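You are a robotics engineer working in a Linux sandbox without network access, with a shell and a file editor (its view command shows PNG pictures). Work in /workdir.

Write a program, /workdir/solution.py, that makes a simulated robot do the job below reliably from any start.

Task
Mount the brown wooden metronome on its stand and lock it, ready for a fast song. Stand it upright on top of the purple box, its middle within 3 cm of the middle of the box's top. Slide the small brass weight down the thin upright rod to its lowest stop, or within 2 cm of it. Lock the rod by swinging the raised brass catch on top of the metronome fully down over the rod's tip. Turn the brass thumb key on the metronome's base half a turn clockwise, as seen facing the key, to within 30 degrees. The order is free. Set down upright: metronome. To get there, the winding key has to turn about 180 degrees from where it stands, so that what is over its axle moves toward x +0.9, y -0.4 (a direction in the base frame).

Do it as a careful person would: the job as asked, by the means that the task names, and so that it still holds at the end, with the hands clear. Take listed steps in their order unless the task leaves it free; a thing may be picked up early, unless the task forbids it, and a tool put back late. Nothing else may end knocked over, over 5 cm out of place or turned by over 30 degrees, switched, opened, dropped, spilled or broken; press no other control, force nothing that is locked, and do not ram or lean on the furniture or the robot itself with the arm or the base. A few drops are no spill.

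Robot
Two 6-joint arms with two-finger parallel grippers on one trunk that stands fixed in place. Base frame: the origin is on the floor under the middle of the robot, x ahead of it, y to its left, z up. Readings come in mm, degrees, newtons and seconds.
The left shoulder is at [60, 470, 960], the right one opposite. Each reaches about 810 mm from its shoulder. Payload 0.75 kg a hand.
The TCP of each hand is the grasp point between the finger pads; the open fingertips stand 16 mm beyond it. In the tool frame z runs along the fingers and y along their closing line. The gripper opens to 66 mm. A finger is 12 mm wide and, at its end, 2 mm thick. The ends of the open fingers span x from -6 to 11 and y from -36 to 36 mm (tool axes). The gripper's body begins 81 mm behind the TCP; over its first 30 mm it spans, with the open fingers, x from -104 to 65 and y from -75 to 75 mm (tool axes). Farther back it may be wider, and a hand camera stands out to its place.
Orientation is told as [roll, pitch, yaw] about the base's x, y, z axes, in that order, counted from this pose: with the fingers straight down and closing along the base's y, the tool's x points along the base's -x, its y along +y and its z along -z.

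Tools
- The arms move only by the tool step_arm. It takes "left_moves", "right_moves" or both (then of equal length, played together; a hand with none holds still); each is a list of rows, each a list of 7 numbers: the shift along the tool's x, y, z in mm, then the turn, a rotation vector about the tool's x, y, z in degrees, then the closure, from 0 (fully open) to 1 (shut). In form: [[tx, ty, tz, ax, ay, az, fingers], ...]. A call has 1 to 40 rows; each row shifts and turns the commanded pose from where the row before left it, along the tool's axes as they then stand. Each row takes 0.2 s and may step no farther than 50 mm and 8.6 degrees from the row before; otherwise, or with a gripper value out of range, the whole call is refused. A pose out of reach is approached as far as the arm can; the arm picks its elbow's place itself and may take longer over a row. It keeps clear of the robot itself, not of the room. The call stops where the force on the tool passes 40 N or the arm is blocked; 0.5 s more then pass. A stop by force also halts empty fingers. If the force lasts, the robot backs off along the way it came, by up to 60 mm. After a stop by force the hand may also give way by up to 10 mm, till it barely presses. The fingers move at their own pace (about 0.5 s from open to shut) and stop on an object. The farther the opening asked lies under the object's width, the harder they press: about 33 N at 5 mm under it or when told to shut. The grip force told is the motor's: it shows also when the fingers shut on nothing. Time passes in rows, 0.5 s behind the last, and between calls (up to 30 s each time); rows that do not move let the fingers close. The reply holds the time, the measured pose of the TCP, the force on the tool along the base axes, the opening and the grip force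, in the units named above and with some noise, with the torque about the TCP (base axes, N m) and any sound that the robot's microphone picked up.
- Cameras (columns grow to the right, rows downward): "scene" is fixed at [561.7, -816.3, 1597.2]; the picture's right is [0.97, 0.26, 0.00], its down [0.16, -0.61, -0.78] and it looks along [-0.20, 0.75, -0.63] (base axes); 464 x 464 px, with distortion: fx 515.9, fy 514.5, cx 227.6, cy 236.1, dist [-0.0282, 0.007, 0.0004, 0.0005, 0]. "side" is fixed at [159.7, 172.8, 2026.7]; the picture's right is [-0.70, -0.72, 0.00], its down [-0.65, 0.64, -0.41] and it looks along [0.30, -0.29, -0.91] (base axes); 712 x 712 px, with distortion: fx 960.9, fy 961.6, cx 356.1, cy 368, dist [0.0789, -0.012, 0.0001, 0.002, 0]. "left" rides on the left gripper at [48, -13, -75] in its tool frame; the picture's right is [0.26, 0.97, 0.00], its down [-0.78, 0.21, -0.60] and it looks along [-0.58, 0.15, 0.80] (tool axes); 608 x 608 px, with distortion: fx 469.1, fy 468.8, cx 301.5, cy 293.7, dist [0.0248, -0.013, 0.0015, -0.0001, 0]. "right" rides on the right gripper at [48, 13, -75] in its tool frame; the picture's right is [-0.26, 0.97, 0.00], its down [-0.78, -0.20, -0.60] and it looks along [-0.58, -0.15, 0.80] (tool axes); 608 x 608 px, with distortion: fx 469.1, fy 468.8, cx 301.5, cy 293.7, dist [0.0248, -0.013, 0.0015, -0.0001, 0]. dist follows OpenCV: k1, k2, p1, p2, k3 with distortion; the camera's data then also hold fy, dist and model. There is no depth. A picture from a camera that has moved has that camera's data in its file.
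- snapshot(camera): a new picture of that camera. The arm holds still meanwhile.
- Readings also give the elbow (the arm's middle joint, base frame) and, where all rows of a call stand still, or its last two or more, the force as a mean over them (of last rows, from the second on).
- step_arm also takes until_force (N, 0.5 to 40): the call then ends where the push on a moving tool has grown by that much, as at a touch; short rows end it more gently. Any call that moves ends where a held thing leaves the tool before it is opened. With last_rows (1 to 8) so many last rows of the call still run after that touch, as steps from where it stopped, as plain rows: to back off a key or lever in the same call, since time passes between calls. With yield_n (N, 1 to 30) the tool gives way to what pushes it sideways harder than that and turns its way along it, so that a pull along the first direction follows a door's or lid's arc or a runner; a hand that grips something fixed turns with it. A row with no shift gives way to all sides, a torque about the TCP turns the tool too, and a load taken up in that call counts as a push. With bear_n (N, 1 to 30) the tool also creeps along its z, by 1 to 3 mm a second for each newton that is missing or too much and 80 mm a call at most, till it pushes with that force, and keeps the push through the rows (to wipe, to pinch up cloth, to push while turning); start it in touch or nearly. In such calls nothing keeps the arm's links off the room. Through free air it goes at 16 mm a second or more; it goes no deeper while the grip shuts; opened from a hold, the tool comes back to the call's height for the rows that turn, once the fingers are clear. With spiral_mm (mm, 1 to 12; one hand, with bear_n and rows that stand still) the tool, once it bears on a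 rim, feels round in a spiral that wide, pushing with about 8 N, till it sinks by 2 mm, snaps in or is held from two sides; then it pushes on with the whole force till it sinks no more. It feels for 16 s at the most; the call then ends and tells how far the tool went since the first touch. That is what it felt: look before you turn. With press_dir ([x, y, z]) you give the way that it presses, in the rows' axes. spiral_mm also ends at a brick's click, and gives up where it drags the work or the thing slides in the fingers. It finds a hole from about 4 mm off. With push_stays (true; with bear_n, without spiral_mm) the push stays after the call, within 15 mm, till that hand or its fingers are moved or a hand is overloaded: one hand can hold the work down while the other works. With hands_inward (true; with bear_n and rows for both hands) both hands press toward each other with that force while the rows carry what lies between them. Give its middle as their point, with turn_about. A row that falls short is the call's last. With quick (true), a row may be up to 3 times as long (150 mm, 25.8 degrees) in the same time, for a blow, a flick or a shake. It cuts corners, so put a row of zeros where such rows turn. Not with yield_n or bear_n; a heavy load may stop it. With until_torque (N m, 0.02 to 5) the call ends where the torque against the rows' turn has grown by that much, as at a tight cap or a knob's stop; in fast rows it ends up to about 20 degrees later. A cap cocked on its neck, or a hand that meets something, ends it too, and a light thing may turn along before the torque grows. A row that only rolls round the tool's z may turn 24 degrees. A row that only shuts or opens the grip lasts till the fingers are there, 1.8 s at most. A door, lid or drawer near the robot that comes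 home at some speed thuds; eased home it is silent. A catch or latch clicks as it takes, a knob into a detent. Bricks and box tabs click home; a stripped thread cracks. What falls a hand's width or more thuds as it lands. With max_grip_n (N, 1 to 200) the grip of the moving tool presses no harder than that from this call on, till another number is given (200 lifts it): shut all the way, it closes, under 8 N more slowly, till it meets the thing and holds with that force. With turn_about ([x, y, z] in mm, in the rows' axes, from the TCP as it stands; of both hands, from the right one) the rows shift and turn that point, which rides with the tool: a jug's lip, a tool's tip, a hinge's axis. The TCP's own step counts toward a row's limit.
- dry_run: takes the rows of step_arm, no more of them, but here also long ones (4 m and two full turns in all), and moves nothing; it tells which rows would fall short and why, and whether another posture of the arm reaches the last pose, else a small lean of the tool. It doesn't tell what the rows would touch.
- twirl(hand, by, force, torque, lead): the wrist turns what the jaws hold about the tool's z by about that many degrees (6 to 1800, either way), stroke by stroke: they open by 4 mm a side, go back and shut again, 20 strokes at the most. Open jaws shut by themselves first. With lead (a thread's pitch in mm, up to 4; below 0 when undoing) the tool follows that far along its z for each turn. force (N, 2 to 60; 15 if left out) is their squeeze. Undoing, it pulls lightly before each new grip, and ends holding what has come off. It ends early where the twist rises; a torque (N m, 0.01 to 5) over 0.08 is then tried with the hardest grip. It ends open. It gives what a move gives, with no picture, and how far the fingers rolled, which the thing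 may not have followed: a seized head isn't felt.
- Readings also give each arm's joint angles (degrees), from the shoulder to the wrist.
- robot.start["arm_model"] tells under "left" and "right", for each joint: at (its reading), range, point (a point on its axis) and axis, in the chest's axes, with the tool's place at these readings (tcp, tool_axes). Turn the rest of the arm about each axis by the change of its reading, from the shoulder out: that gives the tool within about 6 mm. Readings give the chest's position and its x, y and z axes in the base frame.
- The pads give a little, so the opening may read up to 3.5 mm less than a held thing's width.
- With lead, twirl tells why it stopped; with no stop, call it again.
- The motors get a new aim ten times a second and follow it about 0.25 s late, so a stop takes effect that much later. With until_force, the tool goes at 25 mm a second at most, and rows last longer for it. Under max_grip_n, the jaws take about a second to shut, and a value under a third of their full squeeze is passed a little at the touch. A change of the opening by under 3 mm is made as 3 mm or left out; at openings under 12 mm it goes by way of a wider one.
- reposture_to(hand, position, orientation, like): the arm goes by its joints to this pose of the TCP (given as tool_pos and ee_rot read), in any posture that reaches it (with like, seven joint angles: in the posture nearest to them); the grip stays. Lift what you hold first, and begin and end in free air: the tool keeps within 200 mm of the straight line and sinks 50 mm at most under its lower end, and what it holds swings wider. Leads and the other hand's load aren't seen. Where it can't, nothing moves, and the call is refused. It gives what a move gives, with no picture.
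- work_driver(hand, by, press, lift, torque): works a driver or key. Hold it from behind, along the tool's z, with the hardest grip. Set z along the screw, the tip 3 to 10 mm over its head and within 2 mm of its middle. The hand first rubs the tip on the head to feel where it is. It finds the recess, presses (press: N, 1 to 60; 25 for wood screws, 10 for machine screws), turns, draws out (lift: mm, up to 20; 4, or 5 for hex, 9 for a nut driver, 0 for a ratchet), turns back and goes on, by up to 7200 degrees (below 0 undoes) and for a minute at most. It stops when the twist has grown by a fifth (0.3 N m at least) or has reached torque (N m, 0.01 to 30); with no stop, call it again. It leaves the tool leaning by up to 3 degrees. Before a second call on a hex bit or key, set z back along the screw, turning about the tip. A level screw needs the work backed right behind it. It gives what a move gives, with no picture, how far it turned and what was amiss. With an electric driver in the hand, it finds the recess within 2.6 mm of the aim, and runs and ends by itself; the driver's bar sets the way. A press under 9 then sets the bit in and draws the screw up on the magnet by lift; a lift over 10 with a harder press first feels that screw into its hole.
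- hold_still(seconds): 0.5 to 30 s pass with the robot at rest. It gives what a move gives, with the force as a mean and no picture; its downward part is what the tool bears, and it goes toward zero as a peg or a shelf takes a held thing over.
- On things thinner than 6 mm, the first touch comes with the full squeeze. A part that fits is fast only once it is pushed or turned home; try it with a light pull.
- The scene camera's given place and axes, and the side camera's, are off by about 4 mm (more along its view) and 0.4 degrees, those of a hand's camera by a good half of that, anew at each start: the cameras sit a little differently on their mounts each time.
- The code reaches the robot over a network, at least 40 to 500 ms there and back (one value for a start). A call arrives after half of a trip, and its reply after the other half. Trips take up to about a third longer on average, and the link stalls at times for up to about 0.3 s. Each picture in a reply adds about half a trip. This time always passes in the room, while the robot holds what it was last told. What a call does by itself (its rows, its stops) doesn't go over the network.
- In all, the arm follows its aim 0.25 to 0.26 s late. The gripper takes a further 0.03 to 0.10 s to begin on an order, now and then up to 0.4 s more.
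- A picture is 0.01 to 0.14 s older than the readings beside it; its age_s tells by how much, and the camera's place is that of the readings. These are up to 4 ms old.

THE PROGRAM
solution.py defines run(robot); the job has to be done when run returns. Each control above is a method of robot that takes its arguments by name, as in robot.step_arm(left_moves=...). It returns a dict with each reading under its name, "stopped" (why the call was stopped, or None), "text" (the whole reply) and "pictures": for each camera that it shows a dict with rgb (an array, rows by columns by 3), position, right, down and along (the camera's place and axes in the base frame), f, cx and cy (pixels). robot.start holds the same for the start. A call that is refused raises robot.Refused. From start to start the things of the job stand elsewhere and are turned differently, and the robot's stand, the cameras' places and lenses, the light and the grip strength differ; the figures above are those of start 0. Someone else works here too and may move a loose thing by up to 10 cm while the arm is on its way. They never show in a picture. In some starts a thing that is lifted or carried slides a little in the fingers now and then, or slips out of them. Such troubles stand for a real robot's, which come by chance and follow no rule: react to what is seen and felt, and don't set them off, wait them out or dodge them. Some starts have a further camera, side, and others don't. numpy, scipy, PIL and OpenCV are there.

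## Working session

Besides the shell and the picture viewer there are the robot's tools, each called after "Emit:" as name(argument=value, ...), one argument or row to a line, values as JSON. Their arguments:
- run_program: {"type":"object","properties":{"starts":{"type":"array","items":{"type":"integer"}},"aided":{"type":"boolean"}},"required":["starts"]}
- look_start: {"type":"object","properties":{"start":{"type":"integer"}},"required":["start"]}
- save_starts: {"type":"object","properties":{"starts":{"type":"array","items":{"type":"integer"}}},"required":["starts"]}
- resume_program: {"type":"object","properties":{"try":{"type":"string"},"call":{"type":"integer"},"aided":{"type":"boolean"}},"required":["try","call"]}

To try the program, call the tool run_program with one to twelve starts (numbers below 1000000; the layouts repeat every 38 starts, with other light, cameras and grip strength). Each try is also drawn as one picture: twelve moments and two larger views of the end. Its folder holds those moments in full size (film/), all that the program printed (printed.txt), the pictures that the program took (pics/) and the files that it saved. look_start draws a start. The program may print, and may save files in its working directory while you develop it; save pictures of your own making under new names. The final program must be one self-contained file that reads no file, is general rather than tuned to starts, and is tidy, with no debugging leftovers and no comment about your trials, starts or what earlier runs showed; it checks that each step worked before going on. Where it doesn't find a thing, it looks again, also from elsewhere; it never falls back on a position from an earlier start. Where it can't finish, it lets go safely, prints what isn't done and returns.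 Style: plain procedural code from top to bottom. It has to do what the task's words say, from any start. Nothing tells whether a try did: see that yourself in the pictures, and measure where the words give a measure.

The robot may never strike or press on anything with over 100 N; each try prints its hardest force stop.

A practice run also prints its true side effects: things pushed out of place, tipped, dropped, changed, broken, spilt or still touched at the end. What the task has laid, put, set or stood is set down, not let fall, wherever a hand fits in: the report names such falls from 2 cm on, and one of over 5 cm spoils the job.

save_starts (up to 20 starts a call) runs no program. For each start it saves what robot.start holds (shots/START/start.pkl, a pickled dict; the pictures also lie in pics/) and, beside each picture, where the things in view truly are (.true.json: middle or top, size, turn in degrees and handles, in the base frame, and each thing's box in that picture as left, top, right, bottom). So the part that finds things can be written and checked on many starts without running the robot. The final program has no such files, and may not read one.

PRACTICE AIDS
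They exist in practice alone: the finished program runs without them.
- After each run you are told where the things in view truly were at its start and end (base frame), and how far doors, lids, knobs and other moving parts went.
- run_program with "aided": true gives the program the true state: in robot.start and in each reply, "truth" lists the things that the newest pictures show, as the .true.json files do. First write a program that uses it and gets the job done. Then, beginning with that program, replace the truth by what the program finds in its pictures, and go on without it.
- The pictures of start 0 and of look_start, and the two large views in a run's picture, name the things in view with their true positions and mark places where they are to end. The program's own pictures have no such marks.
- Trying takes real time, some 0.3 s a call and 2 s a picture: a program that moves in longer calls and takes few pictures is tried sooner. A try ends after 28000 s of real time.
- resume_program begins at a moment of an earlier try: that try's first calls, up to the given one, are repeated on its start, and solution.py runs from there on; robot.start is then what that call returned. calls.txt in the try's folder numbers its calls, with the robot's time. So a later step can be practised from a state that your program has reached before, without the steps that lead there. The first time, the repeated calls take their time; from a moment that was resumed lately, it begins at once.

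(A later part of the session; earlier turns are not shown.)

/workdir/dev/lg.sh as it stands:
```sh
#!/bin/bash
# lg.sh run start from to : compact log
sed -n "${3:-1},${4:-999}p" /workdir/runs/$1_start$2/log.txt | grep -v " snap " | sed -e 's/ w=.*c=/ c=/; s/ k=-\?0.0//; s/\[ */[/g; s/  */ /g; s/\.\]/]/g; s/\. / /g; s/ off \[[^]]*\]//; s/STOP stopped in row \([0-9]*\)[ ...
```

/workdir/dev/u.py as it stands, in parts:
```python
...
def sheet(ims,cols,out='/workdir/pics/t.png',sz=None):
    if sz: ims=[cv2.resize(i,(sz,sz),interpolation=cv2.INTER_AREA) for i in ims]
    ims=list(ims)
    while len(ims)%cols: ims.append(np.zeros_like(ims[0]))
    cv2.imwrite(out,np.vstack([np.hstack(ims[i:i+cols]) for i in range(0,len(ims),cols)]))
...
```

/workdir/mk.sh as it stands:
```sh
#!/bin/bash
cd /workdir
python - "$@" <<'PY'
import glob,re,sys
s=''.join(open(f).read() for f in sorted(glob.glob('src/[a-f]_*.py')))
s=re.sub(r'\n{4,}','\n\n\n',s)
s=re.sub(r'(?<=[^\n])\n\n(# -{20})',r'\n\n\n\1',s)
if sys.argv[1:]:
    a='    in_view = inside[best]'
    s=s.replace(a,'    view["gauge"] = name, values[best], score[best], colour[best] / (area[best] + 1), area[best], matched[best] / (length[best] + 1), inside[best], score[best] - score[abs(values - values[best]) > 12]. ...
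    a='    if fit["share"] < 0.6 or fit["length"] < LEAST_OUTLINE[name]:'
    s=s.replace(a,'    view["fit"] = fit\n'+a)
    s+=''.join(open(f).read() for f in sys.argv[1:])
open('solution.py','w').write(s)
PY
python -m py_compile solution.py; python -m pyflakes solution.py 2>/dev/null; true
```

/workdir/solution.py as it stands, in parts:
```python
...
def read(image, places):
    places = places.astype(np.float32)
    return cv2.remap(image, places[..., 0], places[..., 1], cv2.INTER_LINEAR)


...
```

```bash
cd /workdir; grep -H "INSPECT" runs/047_*/log.txt | cut -c6-220; echo; W=160 dev/lg.sh 047 227 1 48; echo; W=160 dev/lg.sh 047 143 | grep -v "^ #\|^gauge" | sed -n 8,50p
```

```text
047_start230/log.txt:INSPECT right True box err [ 16. -20.] met err [5. 5.] std [14.8 14.8  0.7  4.1] -> box err [7. 9.] met err [5. 8.] std [7.2 6.9 0.7 1.2]
047_start254/log.txt:INSPECT right True box err [-4. 34.] met err [-1.  1.] std [23.8 23.8  0.7  5.2] -> box err [1. 1.] met err [1. 3.] std [7.9 8.  0.7 1.1]

 #2 l 6r f=[6 -1 10] gap=66.0 z=1101 q=[1 -50 120 0 105 1] | M [372 -130 993] y164 t0 B [587 -52] c=80.0 p=0.0 
 #4 r 6r f=[5 0 10] gap=66.0 z=1102 q=[1 -50 120 0 105 1] | M [372 -130 993] y164 t0 B [587 -52] c=80.0 p=0.0 
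SURVEY 0.2 metronome 0.86 [382 -124 880] 163 box 0.79 [593 -51 880] 138 up [0 0 1] | M [372 -130 993] y164 t0 B [587 -52] c=80.0 p=0.0
compare #5 scB0.82k scM0.86 err [6 2] [9 5] cams [-0 0 0 0]
PLAN EMU metronome [1 -90 0 4]
PLAN catch:r40@90(0.8) | M [372 -130 993] y164 t0 B [587 -52] c=80.0 p=0.0
 #6 r 16r f=[-1 -12 -5] gap=66.0 z=1077 q=[88 -7 109 -48 91 105] | M [372 -130 993] y164 t0 B [587 -52] c=80.0 p=0.0 
sight #7 0.42/429 FAILED
 #8 r 16r f=[6 4 8] gap=66.0 z=1101 q=[0 -50 120 0 105 0] | M [372 -130 993] y164 t0 B [587 -52] c=80.0 p=0.0 
SURVEY 0.2 metronome 0.86 [382 -124 880] 164 box 0.84 [593 -51 880] 138 up [0 0 1] | M [372 -130 993] y164 t0 B [587 -52] c=80.0 p=0.0
compare #9 scB0.84k scM0.86 err [6 2] [10 6] cams [-0 0 0 0]
PLAN catch:r40@135(0.8) | M [372 -130 993] y164 t0 B [587 -52] c=80.0 p=0.0
SURVEY 0.2 metronome 0.86 [382 -124 880] 163 box 0.82 [593 -50 880] 138 up [0 0 1] | M [372 -130 993] y164 t0 B [587 -52] c=80.0 p=0.0
compare #10 scB0.82k scM0.86 err [6 2] [10 6] cams [-0 0 0 0]
PLAN catch:r40@-180(0.8) | M [372 -130 993] y164 t0 B [587 -52] c=80.0 p=0.0
 #11 r 16r f=[0 -2 4] gap=66.0 z=1078 q=[9 -24 124 50 64 -80] | M [372 -130 993] y164 t0 B [587 -52] c=80.0 p=0.0 
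sight #12 0.91/971 change [11 3.5 2.3 0.5 2.7 3.3] at [379 -125 880 163]
 #13 r 8r f=[-2 -2 -1] gap=66.0 z=1129 q=[20 -20 110 44 61 -69] | M [372 -130 993] y164 t0 B [587 -52] c=80.0 p=0.0 
sight #14 0.82/694 change [1.5 -0.5 -0.3 -0.3 -0.2 0.6] at [378 -126 880 164]
gauge catch 60.0 true 80.0 [60 0.75 0.73 2542 0.85 1 0.1 ]
 #15 r 2r f=[-2 -2 0] gap=5.0 z=1129 q=[20 -20 110 43 61 -69] | M [372 -130 993] y164 t0 B [587 -52] c=80.0 p=0.0 
 #16 r 6r f=[-9 -4 -11] gap=5.0 z=1174 q=[24 -16 99 40 66 -60] | M [372 -130 993] y164 t0 B [587 -52] c=80.0 p=0.0 
 #17 r 8r f=[-10 -10 -8] gap=5.0 z=1175 q=[34 -6 89 35 60 -51] | M [372 -130 993] y164 t0 B [587 -52] c=80.0 p=0.0 
 #18 r 2r f=[-10 -9 -8] gap=5.0 z=1175 q=[34 -6 89 34 60 -50] | M [372 -130 993] y164 t0 B [587 -52] c=80.0 p=0.0 
 #19 r 24r f=[3 2 9] gap=5.0 z=1123 q=[38 -2 94 36 49 -54] | M [372 -130 993] y164 t0 B [587 -52] c=-0.0 p=0.0 heard: click
 #20 r 20r f=[12 5 7] gap=5.0 z=1124 q=[20 -19 111 45 62 -70] | M [372 -130 993] y164 t0 B [587 -52] c=-0.0 p=0.0 
 #21 r 2r f=[6 4 4] gap=66.0 z=1124 q=[20 -20 112 45 62 -70] | M [372 -130 993] y164 t0 B [587 -52] c=-0.0 p=0.0 
sight #22 0.85/672 change [0.8 2.2 -1.6 0.2 0 0.6] at [377 -127 880 164]
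 #23 r 7r f=[11 4 3] gap=66.0 z=1082 q=[7 -24 123 50 67 -86] | M [372 -130 993] y164 t0 B [587 -52] c=-0.0 p=0.0 
PLAN carry:r20@90->box[590 -52]-121(0.5) weight:l10@0(0.8) key:l0@0(1.0) | M [372 -130 993] y164 t0 B [587 -52] c=-0.0 p=0.0
PLAN EMU box [-6 90 0 7]
 #24 r 35r f=[2 -16 -1] gap=66.0 z=1034 q=[94 19 96 -64 98 118] | M [372 -130 993] y164 t0 B [587 -52] c=-0.0 p=0.0 
sight #25 0.90/1077 change [-1.1 8.4 -14.7 3.2 -1.3 -0.6] at [376 -132 880 164]
 #26 r 8r f=[1 18 -1] gap=66.0 z=1047 q=[84 14 98 -66 91 109] | M [372 -130 993] y164 t0 B [587 -52] c=-0.0 p=0.0 
sight #27 0.87/1277 change [0.5 0.1 -1.6 0 -0.2 -0.1] at [376 -132 880 163]
compare #28 MOVED scB0.82! scB0.82 scM0.87 err [2 -4] [4 -3] cams [4 6 0 0]
 #29 r 7r f=[1 -16 -2] gap=66.0 z=1025 q=[94 19 96 -62 99 116] | M [372 -130 993] y164 t0 B [587 -52] c=-0.0 p=0.0 
 #30 r 23r f=[7 2 7] gap=66.0 z=1102 q=[0 -50 120 1 105 -4] | M [372 -130 993] y164 t0 B [587 -52] c=-0.0 p=0.0 

PLAN catch:r40@90(0.8) | M [515 -126 993] y-178 t0 B [502 219] c=80.0 p=0.0
sight #11 0.85/1126 change [-1.9 -10.7 -17.4 -3 -2.4 -0.7] at [515 -141 880 -179]
sight #13 0.80/1105 change [0.1 -0.7 1.5 0 -0.2 0.3] at [517 -140 880 -179]
sight #20 0.80/978 change [-0.5 -0.5 2.3 -0.1 0.2 0 ] at [517 -140 880 -179]
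PLAN carry:r30@-180->tab[420 -3]-179(1.0) carry:l30@0->box[501 203]-149(1.0) weight:l30@0(1.0) key:l0@0(0.9) | M [515 -126 993] y-178 t0 B [502 219] c=-0.0 p=-0
sight #23 0.89/889 change [4.4 -7.4 6.1 -0.5 -0.3 1.4] at [520 -136 880 -179]
sight #25 0.88/575 change [0.1 0.4 0 0 -0.1 -0 ] at [520 -136 880 -179]
compare #26 scB0.94k scM0.86 err [2 -12] [5 -10] cams [-10 -7 0 0]
held True slide 0 mark -111 zerr 1.1 room 200
held True slide 0 mark -111 zerr 0.7 room 94
compare #33 scB0.94k scM0.78 err [2 -10] [3 -9] cams [-10 -8 0 0]
set_down True dz 0.8
sight #40 0.89/761 change [-0.9 9.6 0.5 -0 0.2 -0.7] at [421 -1 880 -180]
compare #41 scB0.94k scM0.85 err [2 -9] [4 -7] cams [-10 -9 0 0]
PLAN carry:l30@0->box[504 210]-150(1.0) weight:l30@0(1.0) key:l0@0(0.9) | M [416 6 993] y-179 t0 B [502 219] c=-0.0 p=0.2
PLAN EMU box [-85 -30 0 6]
sight #44 0.91/1247 change [24.2 -0.9 -43.6 -5.4 3.7 -1.3] at [416 -0 880 -177]
sight #46 0.87/1952 change [3.1 2.5 5.5 -0.5 0.6 -0 ] at [414 1 880 -178]
sight #48 0.87/1920 change [0.6 1.5 2.3 -0 0.2 0 ] at [414 1 880 -178]
compare #49 MOVED scB0.95! scB0.95 scM0.84 err [-2 -7] [-2 -5] cams [-6 -12 0 0]
SURVEY 0.2 metronome 0.85 [408 -12 880] 179 box 0.94 [494 201 880] 61 up [0 0 1] | M [416 6 993] y-179 t0 B [502 219] c=-0.0 p=0.2
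compare #52 scB0.94k scM0.85 err [-2 -7] [-2 -6] cams [-6 -11 0 0]
PLAN carry:l30@0->box[500 212]-151(1.0) weight:l30@0(1.0) key:l0@0(0.8) | M [416 6 993] y-179 t0 B [502 219] c=-0.0 p=0.2
sight #54 0.92/1904 change [0.2 0.8 0.2 0 0.1 3.3] at [413 -1 880 182]
sight #56 0.87/1968 change [-0.9 0.2 0.6 -0.1 0.1 0.1] at [414 -1 880 182]
compare #57 scB0.95k scM0.86 err [-2 -7] [-3 -7] cams [-5 -11 0 0]
held True slide 37.3 mark -112 zerr -0.5 room 98
set_down True dz -0.6
sight #69 0.92/1627 change [3.5 -9.1 0.6 0.1 0.1 -0.5] at [414 -6 880 -178]
compare #70 scB0.94k scM0.81 err [-2 -8] [-2 -9] cams [-5 -11 0 0]
SURVEY 0.2 metronome 0.80 [409 -13 880] 177 box 0.94 [494 201 880] 61 up [0 0 1] | M [416 4 993] y-179 t0 B [502 219] c=-0.0 p=0.2
compare #73 scB0.94k scM0.80 err [-2 -8] [-2 -7] cams [-5 -11 0 0]
PLAN carry:l40@0->box[500 211]-92(0.9) weight:l30@0(1.0) key:l0@0(0.9) | M [416 4 993] y-179 t0 B [502 219] c=-0.0 p=0.2
sight #75 0.91/1920 change [0.8 -0.3 -0.8 -0.2 -0 4.3] at [413 -3 880 182]
sight #77 0.86/1842 change [-1.4 -1 -0.2 -0.1 -0 0 ] at [414 -3 880 182]
compare #78 scB0.95k scM0.83 err [-2 -8] [-2 -7] cams [-5 -10 0 0]
held True slide 0 mark -111 zerr -0.2 room 97
held True slide 0 mark -111 zerr -0.5 room 76
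held True slide 2.8 mark -111 zerr -0.3 room -109
compare #85 scB0.57k scM0.73 err [-2 -8] [-1 -5] cams [-5 -10 0 0]
set_down True dz -0.4
sight #92 0.89/1969 change [-2.7 -10.7 -1.3 -0.2 0.1 0.1] at [500 214 945 -93]
compare #93 scB0.70 scM0.82 err [-2 -8] [1 -2] cams [-6 -10 0 0]
```

```bash
cd /workdir && ./mk.sh && md5sum solution.py && wc solution.py && echo "long lines: $(awk 'length>120' solution.py | wc -l)" && grep -n -i -E "truth|open\(|pickle|imwrite|[^.]log\(|debug|start [0-9]|trial" solution.py; python - <<'PY'
import ast,re
s=open('/workdir/solution.py').read()
t=ast.parse(s)
names=[n.name for n in t.body if isinstance(n,ast.FunctionDef)]
for n in t.body:
    if isinstance(n,ast.Assign):
        for x in n.targets:
            names+= [y.id for y in ast.walk(x) if isinstance(y,ast.Name)]
print([n for n in names if len(re.findall(r'\b'+n+r'\b',s))<2], len(names), len(set(names)))
PY
cp solution.py final_v4.py.txt; rm -rf src_v8; cp -r src src_v8; diff final_v3.py.txt solution.py | grep "^>" | cut -c3-
```

```text
59798db2fb7b1dc67d104338dcf70a6b  solution.py
 1587  9682 73498 solution.py
long lines: 0
['run'] 183 183
def colours_in(view, region):
    return view["rgb"][(region & view["free"]) > 0].T
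def purple_share(view, region):
    r, g, b = colours_in(view, region)
    return ((b > 1.12 * g + 2) & (r > 1.05 * g) & (b > 0.55 * r)).sum() / (len(r) + 1)


def purple(view, region):
    """Up to 1 for a region that is mostly purple, with no purple just outside it."""
    around_it = cv2.dilate(region, np.ones((13, 13))) - cv2.dilate(region, np.ones((5, 5)))
    return min(1, purple_share(view, region) / 0.6) * max(0, 1 - 2.5 * purple_share(view, around_it))


def wooden(view, region):
    """Up to 1 for a region that is mostly brown."""
    r, g, b = colours_in(view, region)
    return min(1, ((r > 1.12 * g) & (g > 0.92 * b) & (r > 1.25 * b)).sum() / (0.6 * len(r) + 1))
def best_upright(views, model, colour, starts, slop=0.2):
    """The best upright pose next to one of the starts, judged in all the views.
    best = {"score": -1.0}
    for pose in starts:
        fits = []
        for view in views:
            fit = refine(view, pose, model, spreads(30, 30, 7.5 * slop, slop, slop, 10), (6, 4, 3, 2, 2), 10)
            whole = read(view["free"], pixels(view, fit["pose"], model["blocks"])).mean()
            score = fit["share"] * colour(view, silhouette(view, fit["pose"], model["blocks"])) * min(1, whole / 0.7)
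            fits.append((score, fit["pose"]))
        weight = np.array([score for score, _ in fits]) ** 6 + 1e-12
        score = 0.5 * (max(s for s, _ in fits) + np.mean([s for s, _ in fits]))
        if score > best["score"]:
            mean = np.average([p for _, p in fits], 0, weight)
            best = {"score": score, "pose": standing(mean[0, 3], mean[1, 3], pose[2, 3], yaw_of(mean))}
    return best


def search_table(views, model, colour, z, places, yaws, spread, slop=0.2):
    """The best upright pose at height z within spread of one of the places."""
    return best_upright(views, model, colour, starts, slop)
LEAST_OUTLINE = {"metronome": 350, "box": 200}
def is_vague(job, name):
    return job["spread"].diagonal()[SLOTS[name]][:2].mean() > 12 ** 2


    """Learn from a fixed camera's fit of a thing, if it agrees with what is believed; tells whether it does.

    An unclear fit of the box counts for little, since it may lie on the print instead of on a hidden edge.
    """
    spread = slope @ job["spread"] @ slope.T + spreads(4.5, 4.5, 3)
    if found["score"] < 0.5 or miss @ inv(spread) @ miss > 20:
    unclear = max(0, 0.82 - found["score"]) * (name == "box")
    gain = job["spread"] @ slope.T @ inv(spread + spreads(160 * unclear, 160 * unclear, 40 * unclear))
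    if fit["share"] < 0.6 or fit["length"] < LEAST_OUTLINE[name]:
def poses_near(pose, shifts, yaws=(0,)):
    return [pose @ standing(x, y, 0, yaw) for x in shifts for y in shifts for yaw in yaws]


def find_box(views, metronome, last, places, slop=0.2):
    """The box's likeliest pose, leaving out what the metronome covers.

    A half-hidden box fits in several ways, so its last pose is kept unless another is clearly better.
    """
    model, views = shape(box_parts()), [dict(view, free=view["free"].copy(), maps={}) for view in views]
    rough = search_table(views, model, purple, TABLE_Z, places, range(0, 180, 15), 150, slop)
    found = best_upright(views, model, purple, poses_near(rough["pose"], (0, -14, 14, -28, 28), (0, 90)), slop)
    kept = best_upright(views, model, purple, poses_near(last, (0, -7, 7)), slop)
    return dict(kept, kept=True) if kept["score"] > max(0.1, found["score"] - 0.15) else found
    model, yaws, last = shape(metronome_parts(**job["parts"]), CASE_PARTS), range(0, 360, 15), place_of(job, "box")
    box = find_box(views, None, last, BOX_AREA, slop)
    if is_raised(metronome["pose"]) and level_distance(metronome["pose"], last) < 45:
        box = dict(metronome, pose=last, kept=True)
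    else:
        box = find_box(views, metronome["pose"] @ metronome["lean"], last, BOX_AREA, slop)
    return {"metronome": metronome, "box": box}
    fits = [find_box([view], metronome, shift(*job["mean"][SLOTS[camera]], 0) @ box, [box[:2, 3]])
            for camera, view in zip(job["cameras"], views)]
        believe(job, "box", best["pose"], 30, 6)
def overlook(arm, azimuth):
    """Raise the hand to where its camera overlooks the table along this azimuth."""
    pose = shift(290, -270 * MIRROR[arm["hand"]], 1290) @ aimed(azimuth, 70)
    return travel(arm, postures(arm["hand"], pose)[0], [])


        arm = job["arms"][hand]
        if len(found) < 2 and overlook(arm, azimuth * MIRROR[hand]):
        if fit.get("kept"):
            doubt(job, name, 4, 3)
        else:
            believe(job, name, fit["pose"], 30, 6)
def inspect_box(job, arm):
    """Place the box by a hand's picture from above; tells whether that picture shows it well."""
    box, seen = place_of(job, "box"), False
    if overlook(arm, math.degrees(math.atan2(box[1, 3] + 270 * MIRROR[arm["hand"]], box[0, 3] - 290))):
        view, parts = hand_view(arm), metronome_parts(**job["parts"])
        sight(job, arm, view, "metronome", shape(parts))
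        ignore(view, place_of(job, "metronome"), parts.values(), 5)
        fit = find_box([view], None, box, [box[:2, 3]], 2)
        if fit["score"] > 0.7:
            believe(job, "box", fit["pose"], 30, 6)
            seen = sight(job, arm, view, "box", shape(box_parts())) is not None
    return travel(arm, DRAWN_BACK, []) and seen


def find_box_anew(job, first):
    """Survey again, and if that leaves the box's place vague, look from this hand and then from the other."""
    if not survey(job):
        return False
    for hand in sorted(HANDS, key=lambda hand: hand != first):
        if not is_vague(job, "box") or inspect_box(job, job["arms"][hand]):
            break
    return True


    return is_raised(metronome) and level_distance(metronome, place_of(job, "box")) < 20
    for _ in range(9):
    job["box doubted"] = (box == "unseen" or is_vague(job, "box")) and not job["box doubted"]
        return glide(arm, [met @ way[0]], 15) and find_box_anew(job, step["hand"])
            settings = [kind for kind in left_to_do(job) if kind != "carry"]
            if not steps and settings:
                steps = plan(metronome, box, settings, key_turn, job["failures"])
```

Emit:
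run_program(
  starts=[272,273,274,275,276,277,278,279,280,281,282,283],
)

```text
start 272: the program ran to its end; ended at 239 s after 96 calls; force stops 0; side effects: none; picture: runs/048_start272/film.png
truly, at the start (base frame, mm): metronome middle [524.0, -205.0, 993.0], turned 81.0 degrees; pedal box middle [544.0, 77.0, 912.0], turned 13.0 degrees; metronome weight middle [552.0, -210.0, 1033.0], slid to 45.0 (shut 0.0, open 90.0); metronome catch middle [540.0, -208.0, 1119.0], turned to 80.0 degrees (shut 0.0, open 80.0); winding key middle [590.0, -191.0, 910.0], turned to -0.0 degrees (shut 0.0, open 360.0); metronome pendulum middle [551.0, -209.0, 1018.0], turned to 0.0 degrees (shut -28.0, open 28.0)
truly, at the end (base frame, mm): metronome middle [549.0, 70.0, 1057.0], turned -159.0 degrees; pedal box middle [544.0, 77.0, 912.0], turned 13.0 degrees; metronome weight middle [538.0, 96.0, 1053.0], slid to -0.0 (shut 0.0, open 90.0); metronome catch middle [539.0, 95.0, 1164.0], turned to -0.0 degrees (shut 0.0, open 80.0); winding key middle [503.0, 120.0, 975.0], turned to 178.8 degrees (shut 0.0, open 360.0)
truly, parts that move: metronome weight slides from 0 (shut) to 90 (open) mm: 45 at the start, -0 to 45 on the way, -0 at the end; metronome catch turns from 0 (shut) to 80 (open) degrees: 80 at the start, -0 to 80 on the way, -0 at the end; winding key turns from 0 (shut) to 360 (open) degrees: -0 at the start, -0.2 to 178.8 on the way, 178.8 at the end; metronome pendulum turns from -28 (shut) to 28 (open) degrees: 0 at the start, -0.4 to 0.4 on the way, 0.4 at the end
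Done.

start 273: the program ran to its end; ended at 214 s after 95 calls; force stops 0; side effects: none; picture: runs/048_start273/film.png
truly, at the start (base frame, mm): metronome middle [362.0, -154.0, 993.0], turned 134.0 degrees; pedal box middle [568.0, 75.0, 912.0], turned -27.0 degrees; metronome weight middle [382.0, -134.0, 1033.0], slid to 45.0 (shut 0.0, open 90.0); metronome catch middle [374.0, -143.0, 1119.0], turned to 80.0 degrees (shut 0.0, open 80.0); winding key middle [389.0, -93.0, 910.0], turned to -0.0 degrees (shut 0.0, open 360.0); metronome pendulum middle [381.0, -135.0, 1018.0], turned to 0.0 degrees (shut -28.0, open 28.0)
truly, at the end (base frame, mm): metronome middle [573.0, 72.0, 1057.0], turned -151.0 degrees; pedal box middle [568.0, 75.0, 912.0], turned -27.0 degrees; metronome weight middle [559.0, 96.0, 1053.0], slid to -0.0 (shut 0.0, open 90.0); metronome catch middle [560.0, 96.0, 1164.0], turned to -0.0 degrees (shut 0.0, open 80.0); winding key middle [520.0, 114.0, 975.0], turned to 179.4 degrees (shut 0.0, open 360.0)
truly, parts that move: metronome weight slides from 0 (shut) to 90 (open) mm: 45 at the start, -0 to 45 on the way, -0 at the end; metronome catch turns from 0 (shut) to 80 (open) degrees: 80 at the start, -0 to 80 on the way, -0 at the end; winding key turns from 0 (shut) to 360 (open) degrees: -0 at the start, -0 to 179.4 on the way, 179.4 at the end; metronome pendulum turns from -28 (shut) to 28 (open) degrees: 0 at the start, -0.1 to 0.4 on the way, 0.4 at the end
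Done.

start 274: the program ran to its end; ended at 224 s after 96 calls; force stops 0; side effects: none; picture: runs/048_start274/film.png
truly, at the start (base frame, mm): metronome middle [416.0, 1.0, 993.0], turned 65.0 degrees; pedal box middle [565.0, 62.0, 912.0], turned 167.0 degrees; metronome weight middle [441.0, -11.0, 1033.0], slid to 45.0 (shut 0.0, open 90.0); metronome catch middle [431.0, -6.0, 1119.0], turned to 80.0 degrees (shut 0.0, open 80.0); winding key middle [483.0, -3.0, 910.0], turned to -0.0 degrees (shut 0.0, open 360.0)
truly, at the end (base frame, mm): metronome middle [567.0, 60.0, 1057.0], turned -26.0 degrees; pedal box middle [565.0, 62.0, 912.0], turned 167.0 degrees; metronome weight middle [556.0, 35.0, 1053.0], slid to -0.0 (shut 0.0, open 90.0); metronome catch middle [556.0, 36.0, 1164.0], turned to -0.0 degrees (shut 0.0, open 80.0); winding key middle [563.0, -7.0, 975.0], turned to 179.2 degrees (shut 0.0, open 360.0)
truly, parts that move: metronome weight slides from 0 (shut) to 90 (open) mm: 45 at the start, -0 to 45 on the way, -0 at the end; metronome catch turns from 0 (shut) to 80 (open) degrees: 80 at the start, -0 to 80 on the way, -0 at the end; winding key turns from 0 (shut) to 360 (open) degrees: -0 at the start, -0.1 to 179.2 on the way, 179.2 at the end; metronome pendulum turns from -28 (shut) to 28 (open) degrees: 0 at the start, -0.1 to 0.4 on the way, 0.4 at the end
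Done.

start 275: the program ran to its end; ended at 228 s after 96 calls; force stops 0; side effects: none; picture: runs/048_start275/film.png
truly, at the start (base frame, mm): metronome middle [362.0, -190.0, 993.0], turned -138.0 degrees; pedal box middle [527.0, 121.0, 912.0], turned 40.0 degrees; metronome weight middle [343.0, -169.0, 1033.0], slid to 45.0 (shut 0.0, open 90.0); metronome catch middle [351.0, -178.0, 1119.0], turned to 80.0 degrees (shut 0.0, open 80.0); winding key middle [302.0, -160.0, 910.0], turned to -0.0 degrees (shut 0.0, open 360.0); metronome pendulum middle [344.0, -170.0, 1018.0], turned to 0.0 degrees (shut -28.0, open 28.0)
truly, at the end (base frame, mm): metronome middle [531.0, 119.0, 1057.0], turned -153.0 degrees; pedal box middle [527.0, 121.0, 912.0], turned 40.0 degrees; metronome weight middle [518.0, 144.0, 1053.0], slid to -0.0 (shut 0.0, open 90.0); metronome catch middle [519.0, 143.0, 1164.0], turned to -0.0 degrees (shut 0.0, open 80.0); winding key middle [481.0, 163.0, 975.0], turned to 178.9 degrees (shut 0.0, open 360.0)
truly, parts that move: metronome weight slides from 0 (shut) to 90 (open) mm: 45 at the start, -0 to 45 on the way, -0 at the end; metronome catch turns from 0 (shut) to 80 (open) degrees: 80 at the start, -0 to 80 on the way, -0 at the end; winding key turns from 0 (shut) to 360 (open) degrees: -0 at the start, -0 to 178.9 on the way, 178.9 at the end; metronome pendulum turns from -28 (shut) to 28 (open) degrees: 0 at the start, -0.4 to 0.4 on the way, 0.4 at the end
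Done.

start 276: the program ran to its end; ended at 179 s after 74 calls; force stops 0; side effects: none; picture: runs/048_start276/film.png
truly, at the start (base frame, mm): metronome middle [436.0, 34.0, 993.0], turned 144.0 degrees; pedal box middle [573.0, 137.0, 912.0], turned 4.0 degrees; metronome weight middle [452.0, 57.0, 1033.0], slid to 45.0 (shut 0.0, open 90.0); metronome catch middle [446.0, 47.0, 1119.0], turned to 80.0 degrees (shut 0.0, open 80.0); winding key middle [452.0, 99.0, 910.0], turned to -0.0 degrees (shut 0.0, open 360.0)
truly, at the end (base frame, mm): metronome middle [580.0, 125.0, 1057.0], turned -173.0 degrees; pedal box middle [573.0, 137.0, 912.0], turned 4.0 degrees; metronome weight middle [576.0, 152.0, 1053.0], slid to -0.0 (shut 0.0, open 90.0); metronome catch middle [577.0, 151.0, 1164.0], turned to -0.0 degrees (shut 0.0, open 80.0); winding key middle [548.0, 183.0, 975.0], turned to 173.7 degrees (shut 0.0, open 360.0)
truly, parts that move: metronome weight slides from 0 (shut) to 90 (open) mm: 45 at the start, -0 to 45 on the way, -0 at the end; metronome catch turns from 0 (shut) to 80 (open) degrees: 80 at the start, -0 to 80 on the way, -0 at the end; winding key turns from 0 (shut) to 360 (open) degrees: -0 at the start, -1.6 to 173.7 on the way, 173.7 at the end; metronome pendulum turns from -28 (shut) to 28 (open) degrees: 0 at the start, -0.3 to 0.4 on the way, 0.4 at the end
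Done.

start 277: the program ran to its end; ended at 211 s after 100 calls; force stops 0; side effects: none; picture: runs/048_start277/film.png
truly, at the start (base frame, mm): metronome middle [439.0, -131.0, 993.0], turned -145.0 degrees; pedal box middle [545.0, 57.0, 912.0], turned -41.0 degrees; metronome weight middle [423.0, -108.0, 1033.0], slid to 45.0 (shut 0.0, open 90.0); metronome catch middle [430.0, -118.0, 1119.0], turned to 80.0 degrees (shut 0.0, open 80.0); winding key middle [383.0, -95.0, 910.0], turned to -0.0 degrees (shut 0.0, open 360.0); metronome pendulum middle [423.0, -109.0, 1018.0], turned to 0.0 degrees (shut -28.0, open 28.0)
truly, at the end (base frame, mm): metronome middle [550.0, 57.0, 1057.0], turned -143.0 degrees; pedal box middle [545.0, 57.0, 912.0], turned -42.0 degrees; metronome weight middle [533.0, 79.0, 1053.0], slid to -0.0 (shut 0.0, open 90.0); metronome catch middle [534.0, 78.0, 1164.0], turned to -0.0 degrees (shut 0.0, open 80.0); winding key middle [492.0, 91.0, 975.0], turned to 178.4 degrees (shut 0.0, open 360.0)
truly, parts that move: metronome weight slides from 0 (shut) to 90 (open) mm: 45 at the start, -0 to 45 on the way, -0 at the end; metronome catch turns from 0 (shut) to 80 (open) degrees: 80 at the start, -0 to 80 on the way, -0 at the end; winding key turns from 0 (shut) to 360 (open) degrees: -0 at the start, -0.1 to 178.4 on the way, 178.4 at the end; metronome pendulum turns from -28 (shut) to 28 (open) degrees: 0 at the start, -0.2 to 0.4 on the way, 0.4 at the end
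Done.

start 278: the program ran to its end; ended at 349 s after 139 calls; force stops 0; side effects: none; picture: runs/048_start278/film.png
truly, at the start (base frame, mm): metronome middle [511.0, -174.0, 993.0], turned -108.0 degrees; pedal box middle [630.0, 183.0, 912.0], turned 5.0 degrees; metronome weight middle [484.0, -165.0, 1033.0], slid to 45.0 (shut 0.0, open 90.0); metronome catch middle [495.0, -169.0, 1119.0], turned to 80.0 degrees (shut 0.0, open 80.0); winding key middle [444.0, -178.0, 910.0], turned to -0.0 degrees (shut 0.0, open 360.0); metronome pendulum middle [485.0, -166.0, 1018.0], turned to 0.0 degrees (shut -28.0, open 28.0)
truly, at the end (base frame, mm): metronome middle [631.0, 181.0, 1057.0], turned -111.0 degrees; pedal box middle [630.0, 183.0, 912.0], turned 5.0 degrees; metronome weight middle [605.0, 191.0, 1053.0], slid to -0.0 (shut 0.0, open 90.0); metronome catch middle [606.0, 191.0, 1164.0], turned to -0.0 degrees (shut 0.0, open 80.0); winding key middle [564.0, 180.0, 975.0], turned to 184.6 degrees (shut 0.0, open 360.0)
truly, parts that move: metronome weight slides from 0 (shut) to 90 (open) mm: 45 at the start, -0 to 45 on the way, -0 at the end; metronome catch turns from 0 (shut) to 80 (open) degrees: 80 at the start, -0 to 80 on the way, -0 at the end; winding key turns from 0 (shut) to 360 (open) degrees: -0 at the start, -0 to 184.6 on the way, 184.6 at the end; metronome pendulum turns from -28 (shut) to 28 (open) degrees: 0 at the start, -0.4 to 0.4 on the way, 0.4 at the end
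The metronome slipped from the hand.
The carry step did not work; looking again.
The carry step did not work; looking again.
Done.

start 279: the program ran to its end; ended at 241 s after 97 calls; force stops 0; side effects: none; picture: runs/048_start279/film.png
truly, at the start (base frame, mm): metronome middle [423.0, 4.0, 993.0], turned 25.0 degrees; pedal box middle [552.0, 290.0, 912.0], turned 22.0 degrees; metronome weight middle [435.0, -21.0, 1033.0], slid to 45.0 (shut 0.0, open 90.0); metronome catch middle [430.0, -11.0, 1119.0], turned to 80.0 degrees (shut 0.0, open 80.0); winding key middle [472.0, -42.0, 910.0], turned to -0.0 degrees (shut 0.0, open 360.0)
truly, at the end (base frame, mm): metronome middle [544.0, 285.0, 1057.0], turned -138.0 degrees; pedal box middle [552.0, 290.0, 912.0], turned 22.0 degrees; metronome weight middle [525.0, 306.0, 1053.0], slid to -0.0 (shut 0.0, open 90.0); metronome catch middle [526.0, 305.0, 1164.0], turned to -0.0 degrees (shut 0.0, open 80.0); winding key middle [484.0, 315.0, 975.0], turned to 179.5 degrees (shut 0.0, open 360.0); metronome pendulum middle [526.0, 305.0, 1083.0], turned to 0.4 degrees (shut -28.0, open 28.0)
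truly, parts that move: metronome weight slides from 0 (shut) to 90 (open) mm: 45 at the start, -0 to 45 on the way, -0 at the end; metronome catch turns from 0 (shut) to 80 (open) degrees: 80 at the start, -0 to 80 on the way, -0 at the end; winding key turns from 0 (shut) to 360 (open) degrees: -0 at the start, -0.2 to 179.5 on the way, 179.5 at the end; metronome pendulum turns from -28 (shut) to 28 (open) degrees: 0 at the start, -0.4 to 0.4 on the way, 0.4 at the end
Done.

start 280: the program ran to its end; ended at 255 s after 61 calls; force stops 0; side effects: none; picture: runs/048_start280/film.png
truly, at the start (base frame, mm): metronome middle [557.0, -126.0, 993.0], turned 42.0 degrees; pedal box middle [485.0, 183.0, 912.0], turned 140.0 degrees; metronome weight middle [576.0, -147.0, 1033.0], slid to 45.0 (shut 0.0, open 90.0); metronome catch middle [568.0, -138.0, 1119.0], turned to 80.0 degrees (shut 0.0, open 80.0); winding key middle [617.0, -155.0, 910.0], turned to -0.0 degrees (shut 0.0, open 360.0); metronome pendulum middle [575.0, -146.0, 1018.0], turned to 0.0 degrees (shut -28.0, open 28.0)
truly, at the end (base frame, mm): metronome middle [557.0, -126.0, 993.0], turned 42.0 degrees; pedal box middle [485.0, 183.0, 912.0], turned 140.0 degrees; metronome weight middle [576.0, -147.0, 1033.0], slid to 45.0 (shut 0.0, open 90.0); metronome catch middle [568.0, -138.0, 1119.0], turned to 79.5 degrees (shut 0.0, open 80.0); winding key middle [617.0, -156.0, 910.0], turned to -0.0 degrees (shut 0.0, open 360.0)
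truly, parts that move: metronome weight slides from 0 (shut) to 90 (open) mm: 45 at the start, 45 to 45 on the way, 45 at the end; metronome catch turns from 0 (shut) to 80 (open) degrees: 80 at the start, 79.3 to 80 on the way, 79.5 at the end; winding key turns from 0 (shut) to 360 (open) degrees: -0 at the start, -0 to -0 on the way, -0 at the end; metronome pendulum turns from -28 (shut) to 28 (open) degrees: 0 at the start, 0 to 0 on the way, 0 at the end
The catch step did not work; looking again.
The catch step did not work; looking again.
The catch step did not work; looking again.
The catch step did not work; looking again.
The catch step did not work; looking again.
The catch step did not work; looking again.
The catch step did not work; looking again.
solution.py:607: RuntimeWarning: invalid value encountered in divide
  seen = seen / sharers(here + normal * distance[:, None], normal, seen)
The catch step did not work; looking again.
Not done: catch, carry, weight, key

start 281: the program ran to its end; ended at 178 s after 74 calls; force stops 0; side effects: none; picture: runs/048_start281/film.png
truly, at the start (base frame, mm): metronome middle [481.0, -130.0, 993.0], turned -94.0 degrees; pedal box middle [447.0, 119.0, 912.0], turned 126.0 degrees; metronome weight middle [453.0, -128.0, 1033.0], slid to 45.0 (shut 0.0, open 90.0); metronome catch middle [465.0, -129.0, 1119.0], turned to 80.0 degrees (shut 0.0, open 80.0); winding key middle [417.0, -151.0, 910.0], turned to -0.0 degrees (shut 0.0, open 360.0); metronome pendulum middle [454.0, -128.0, 1018.0], turned to 0.0 degrees (shut -28.0, open 28.0)
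truly, at the end (base frame, mm): metronome middle [443.0, 120.0, 1057.0], turned -48.0 degrees; pedal box middle [447.0, 119.0, 912.0], turned 126.0 degrees; metronome weight middle [422.0, 101.0, 1053.0], slid to -0.0 (shut 0.0, open 90.0); metronome catch middle [423.0, 102.0, 1164.0], turned to -0.0 degrees (shut 0.0, open 80.0); winding key middle [413.0, 60.0, 975.0], turned to 179.9 degrees (shut 0.0, open 360.0)
truly, parts that move: metronome weight slides from 0 (shut) to 90 (open) mm: 45 at the start, -0 to 45 on the way, -0 at the end; metronome catch turns from 0 (shut) to 80 (open) degrees: 80 at the start, -0 to 80 on the way, -0 at the end; winding key turns from 0 (shut) to 360 (open) degrees: -0 at the start, -0 to 179.9 on the way, 179.9 at the end; metronome pendulum turns from -28 (shut) to 28 (open) degrees: 0 at the start, 0 to 0.4 on the way, 0.4 at the end
Done.

start 282: the program ran to its end; ended at 228 s after 97 calls; force stops 0; side effects: none; picture: runs/048_start282/film.png
truly, at the start (base frame, mm): metronome middle [495.0, -17.0, 993.0], turned -6.0 degrees; pedal box middle [584.0, 316.0, 912.0], turned 117.0 degrees; metronome weight middle [492.0, -45.0, 1033.0], slid to 45.0 (shut 0.0, open 90.0); metronome catch middle [493.0, -33.0, 1119.0], turned to 80.0 degrees (shut 0.0, open 80.0); winding key middle [513.0, -82.0, 910.0], turned to -0.0 degrees (shut 0.0, open 360.0)
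truly, at the end (base frame, mm): metronome middle [586.0, 318.0, 1057.0], turned -82.0 degrees; pedal box middle [584.0, 316.0, 912.0], turned 117.0 degrees; metronome weight middle [559.0, 314.0, 1053.0], slid to -0.0 (shut 0.0, open 90.0); metronome catch middle [560.0, 315.0, 1164.0], turned to -0.0 degrees (shut 0.0, open 80.0); winding key middle [528.0, 285.0, 975.0], turned to 179.5 degrees (shut 0.0, open 360.0); metronome pendulum middle [560.0, 314.0, 1083.0], turned to 0.4 degrees (shut -28.0, open 28.0)
truly, parts that move: metronome weight slides from 0 (shut) to 90 (open) mm: 45 at the start, -0 to 45 on the way, -0 at the end; metronome catch turns from 0 (shut) to 80 (open) degrees: 80 at the start, -0 to 80 on the way, -0 at the end; winding key turns from 0 (shut) to 360 (open) degrees: -0 at the start, -0 to 179.5 on the way, 179.5 at the end; metronome pendulum turns from -28 (shut) to 28 (open) degrees: 0 at the start, -0.4 to 0.4 on the way, 0.4 at the end
Done.

start 283: the program ran to its end; ended at 202 s after 74 calls; force stops 0; side effects: none; picture: runs/048_start283/film.png
truly, at the start (base frame, mm): metronome middle [307.0, -113.0, 993.0], turned 14.0 degrees; pedal box middle [440.0, 76.0, 912.0], turned -103.0 degrees; metronome weight middle [314.0, -140.0, 1033.0], slid to 45.0 (shut 0.0, open 90.0); metronome catch middle [311.0, -129.0, 1119.0], turned to 80.0 degrees (shut 0.0, open 80.0); winding key middle [346.0, -168.0, 910.0], turned to -0.0 degrees (shut 0.0, open 360.0); metronome pendulum middle [313.0, -139.0, 1018.0], turned to -0.0 degrees (shut -28.0, open 28.0)
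truly, at the end (base frame, mm): metronome middle [445.0, 80.0, 1057.0], turned -2.0 degrees; pedal box middle [440.0, 76.0, 912.0], turned -103.0 degrees; metronome weight middle [445.0, 52.0, 1053.0], slid to -0.0 (shut 0.0, open 90.0); metronome catch middle [444.0, 53.0, 1164.0], turned to -0.0 degrees (shut 0.0, open 80.0); winding key middle [468.0, 16.0, 975.0], turned to 180.0 degrees (shut 0.0, open 360.0)
truly, parts that move: metronome weight slides from 0 (shut) to 90 (open) mm: 45 at the start, -0 to 45 on the way, -0 at the end; metronome catch turns from 0 (shut) to 80 (open) degrees: 80 at the start, -0 to 80 on the way, -0 at the end; winding key turns from 0 (shut) to 360 (open) degrees: -0 at the start, -0 to 180 on the way, 180 at the end; metronome pendulum turns from -28 (shut) to 28 (open) degrees: -0 at the start, -0.4 to 0.4 on the way, 0.4 at the end
Done.
```

```bash
cd /workdir && tr '\n' ';' < runs/048_start280/calls.txt; echo; ls runs/048_start280/pics | grep png | tr '\n' ' '; cd dev; python - <<'PY'
exec(open('u.py').read())
fs=sorted(glob.glob('/workdir/runs/048_start280/pics/0*_left.png')+glob.glob('/workdir/runs/048_start280/pics/0*_right.png'))
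fs=[f for f in fs if '/000_' not in f]
ims=[]
for f in fs:
    im=cv2.resize((255*(cv2.imread(f)/255.)**.7).astype(np.uint8),(380,380)); cv2.putText(im,os.path.basename(f)[:-4],(5,20),0,.7,(0,255,255),2); ims.append(im)
sheet(ims,4)
PY
```

```text
1 1.1 s reposture_to;2 2.9 s step_arm;3 3.9 s reposture_to;4 5.7 s step_arm;5 5.7 s snapshot;6 5.8 s snapshot;7 21.5 s step_arm;8 21.6 s snapshot;9 25.1 s step_arm;10 25.1 s snapshot;11 28.1 s step_arm;12 30.1 s step_arm;13 32.3 s step_arm;14 33.2 s step_arm;15 34.2 s step_arm;16 39.6 s step_arm;17 44.2 s step_arm;18 45.4 s step_arm;19 45.5 s snapshot;20 49.0 s step_arm;21 54.4 s step_arm;22 54.5 s snapshot;23 54.7 s snapshot;24 67.4 s step_arm;25 67.5 s snapshot;26 72.4 s step_arm;27 72.5 s snapshot;28 72.6 s snapshot;29 83.5 s step_arm;30 83.6 s snapshot;31 91.5 s step_arm;32 91.5 s snapshot;33 91.6 s snapshot;34 102.2 s step_arm;35 102.3 s snapshot;36 110.4 s step_arm;37 110.5 s snapshot;38 110.6 s snapshot;39 120.9 s step_arm;40 121.0 s snapshot;41 130.6 s step_arm;42 130.7 s snapshot;43 130.9 s snapshot;44 142.2 s step_arm;45 142.2 s snapshot;46 154.7 s step_arm;47 154.8 s snapshot;48 154.9 s snapshot;49 166.0 s step_arm;50 166.1 s snapshot;51 187.4 s step_arm;52 187.5 s snapshot;53 187.6 s snapshot;54 197.7 s step_arm;55 197.8 s snapshot;56 220.4 s step_arm;57 220.5 s snapshot;58 244.8 s step_arm;59 244.9 s snapshot;60 245.1 s snapshot;61 255.1 s step_arm;
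000_left.png 000_right.png 000_scene.png 000_side.png 006_scene.png 007_side.png 010_right.png 012_right.png 025_right.png 029_scene.png 030_side.png 033_right.png 035_scene.png 036_side.png 039_right.png 042_scene.png 043_side.png 046_right.png 049_scene.png 050_side.png 053_right.png 056_scene.png 057_side.png 060_right.png 063_scene.png 064_side.png 067_right.png 070_scene.png 071_side.png 074_right.png 077_right.png 080_scene.png 081_side.png 
```

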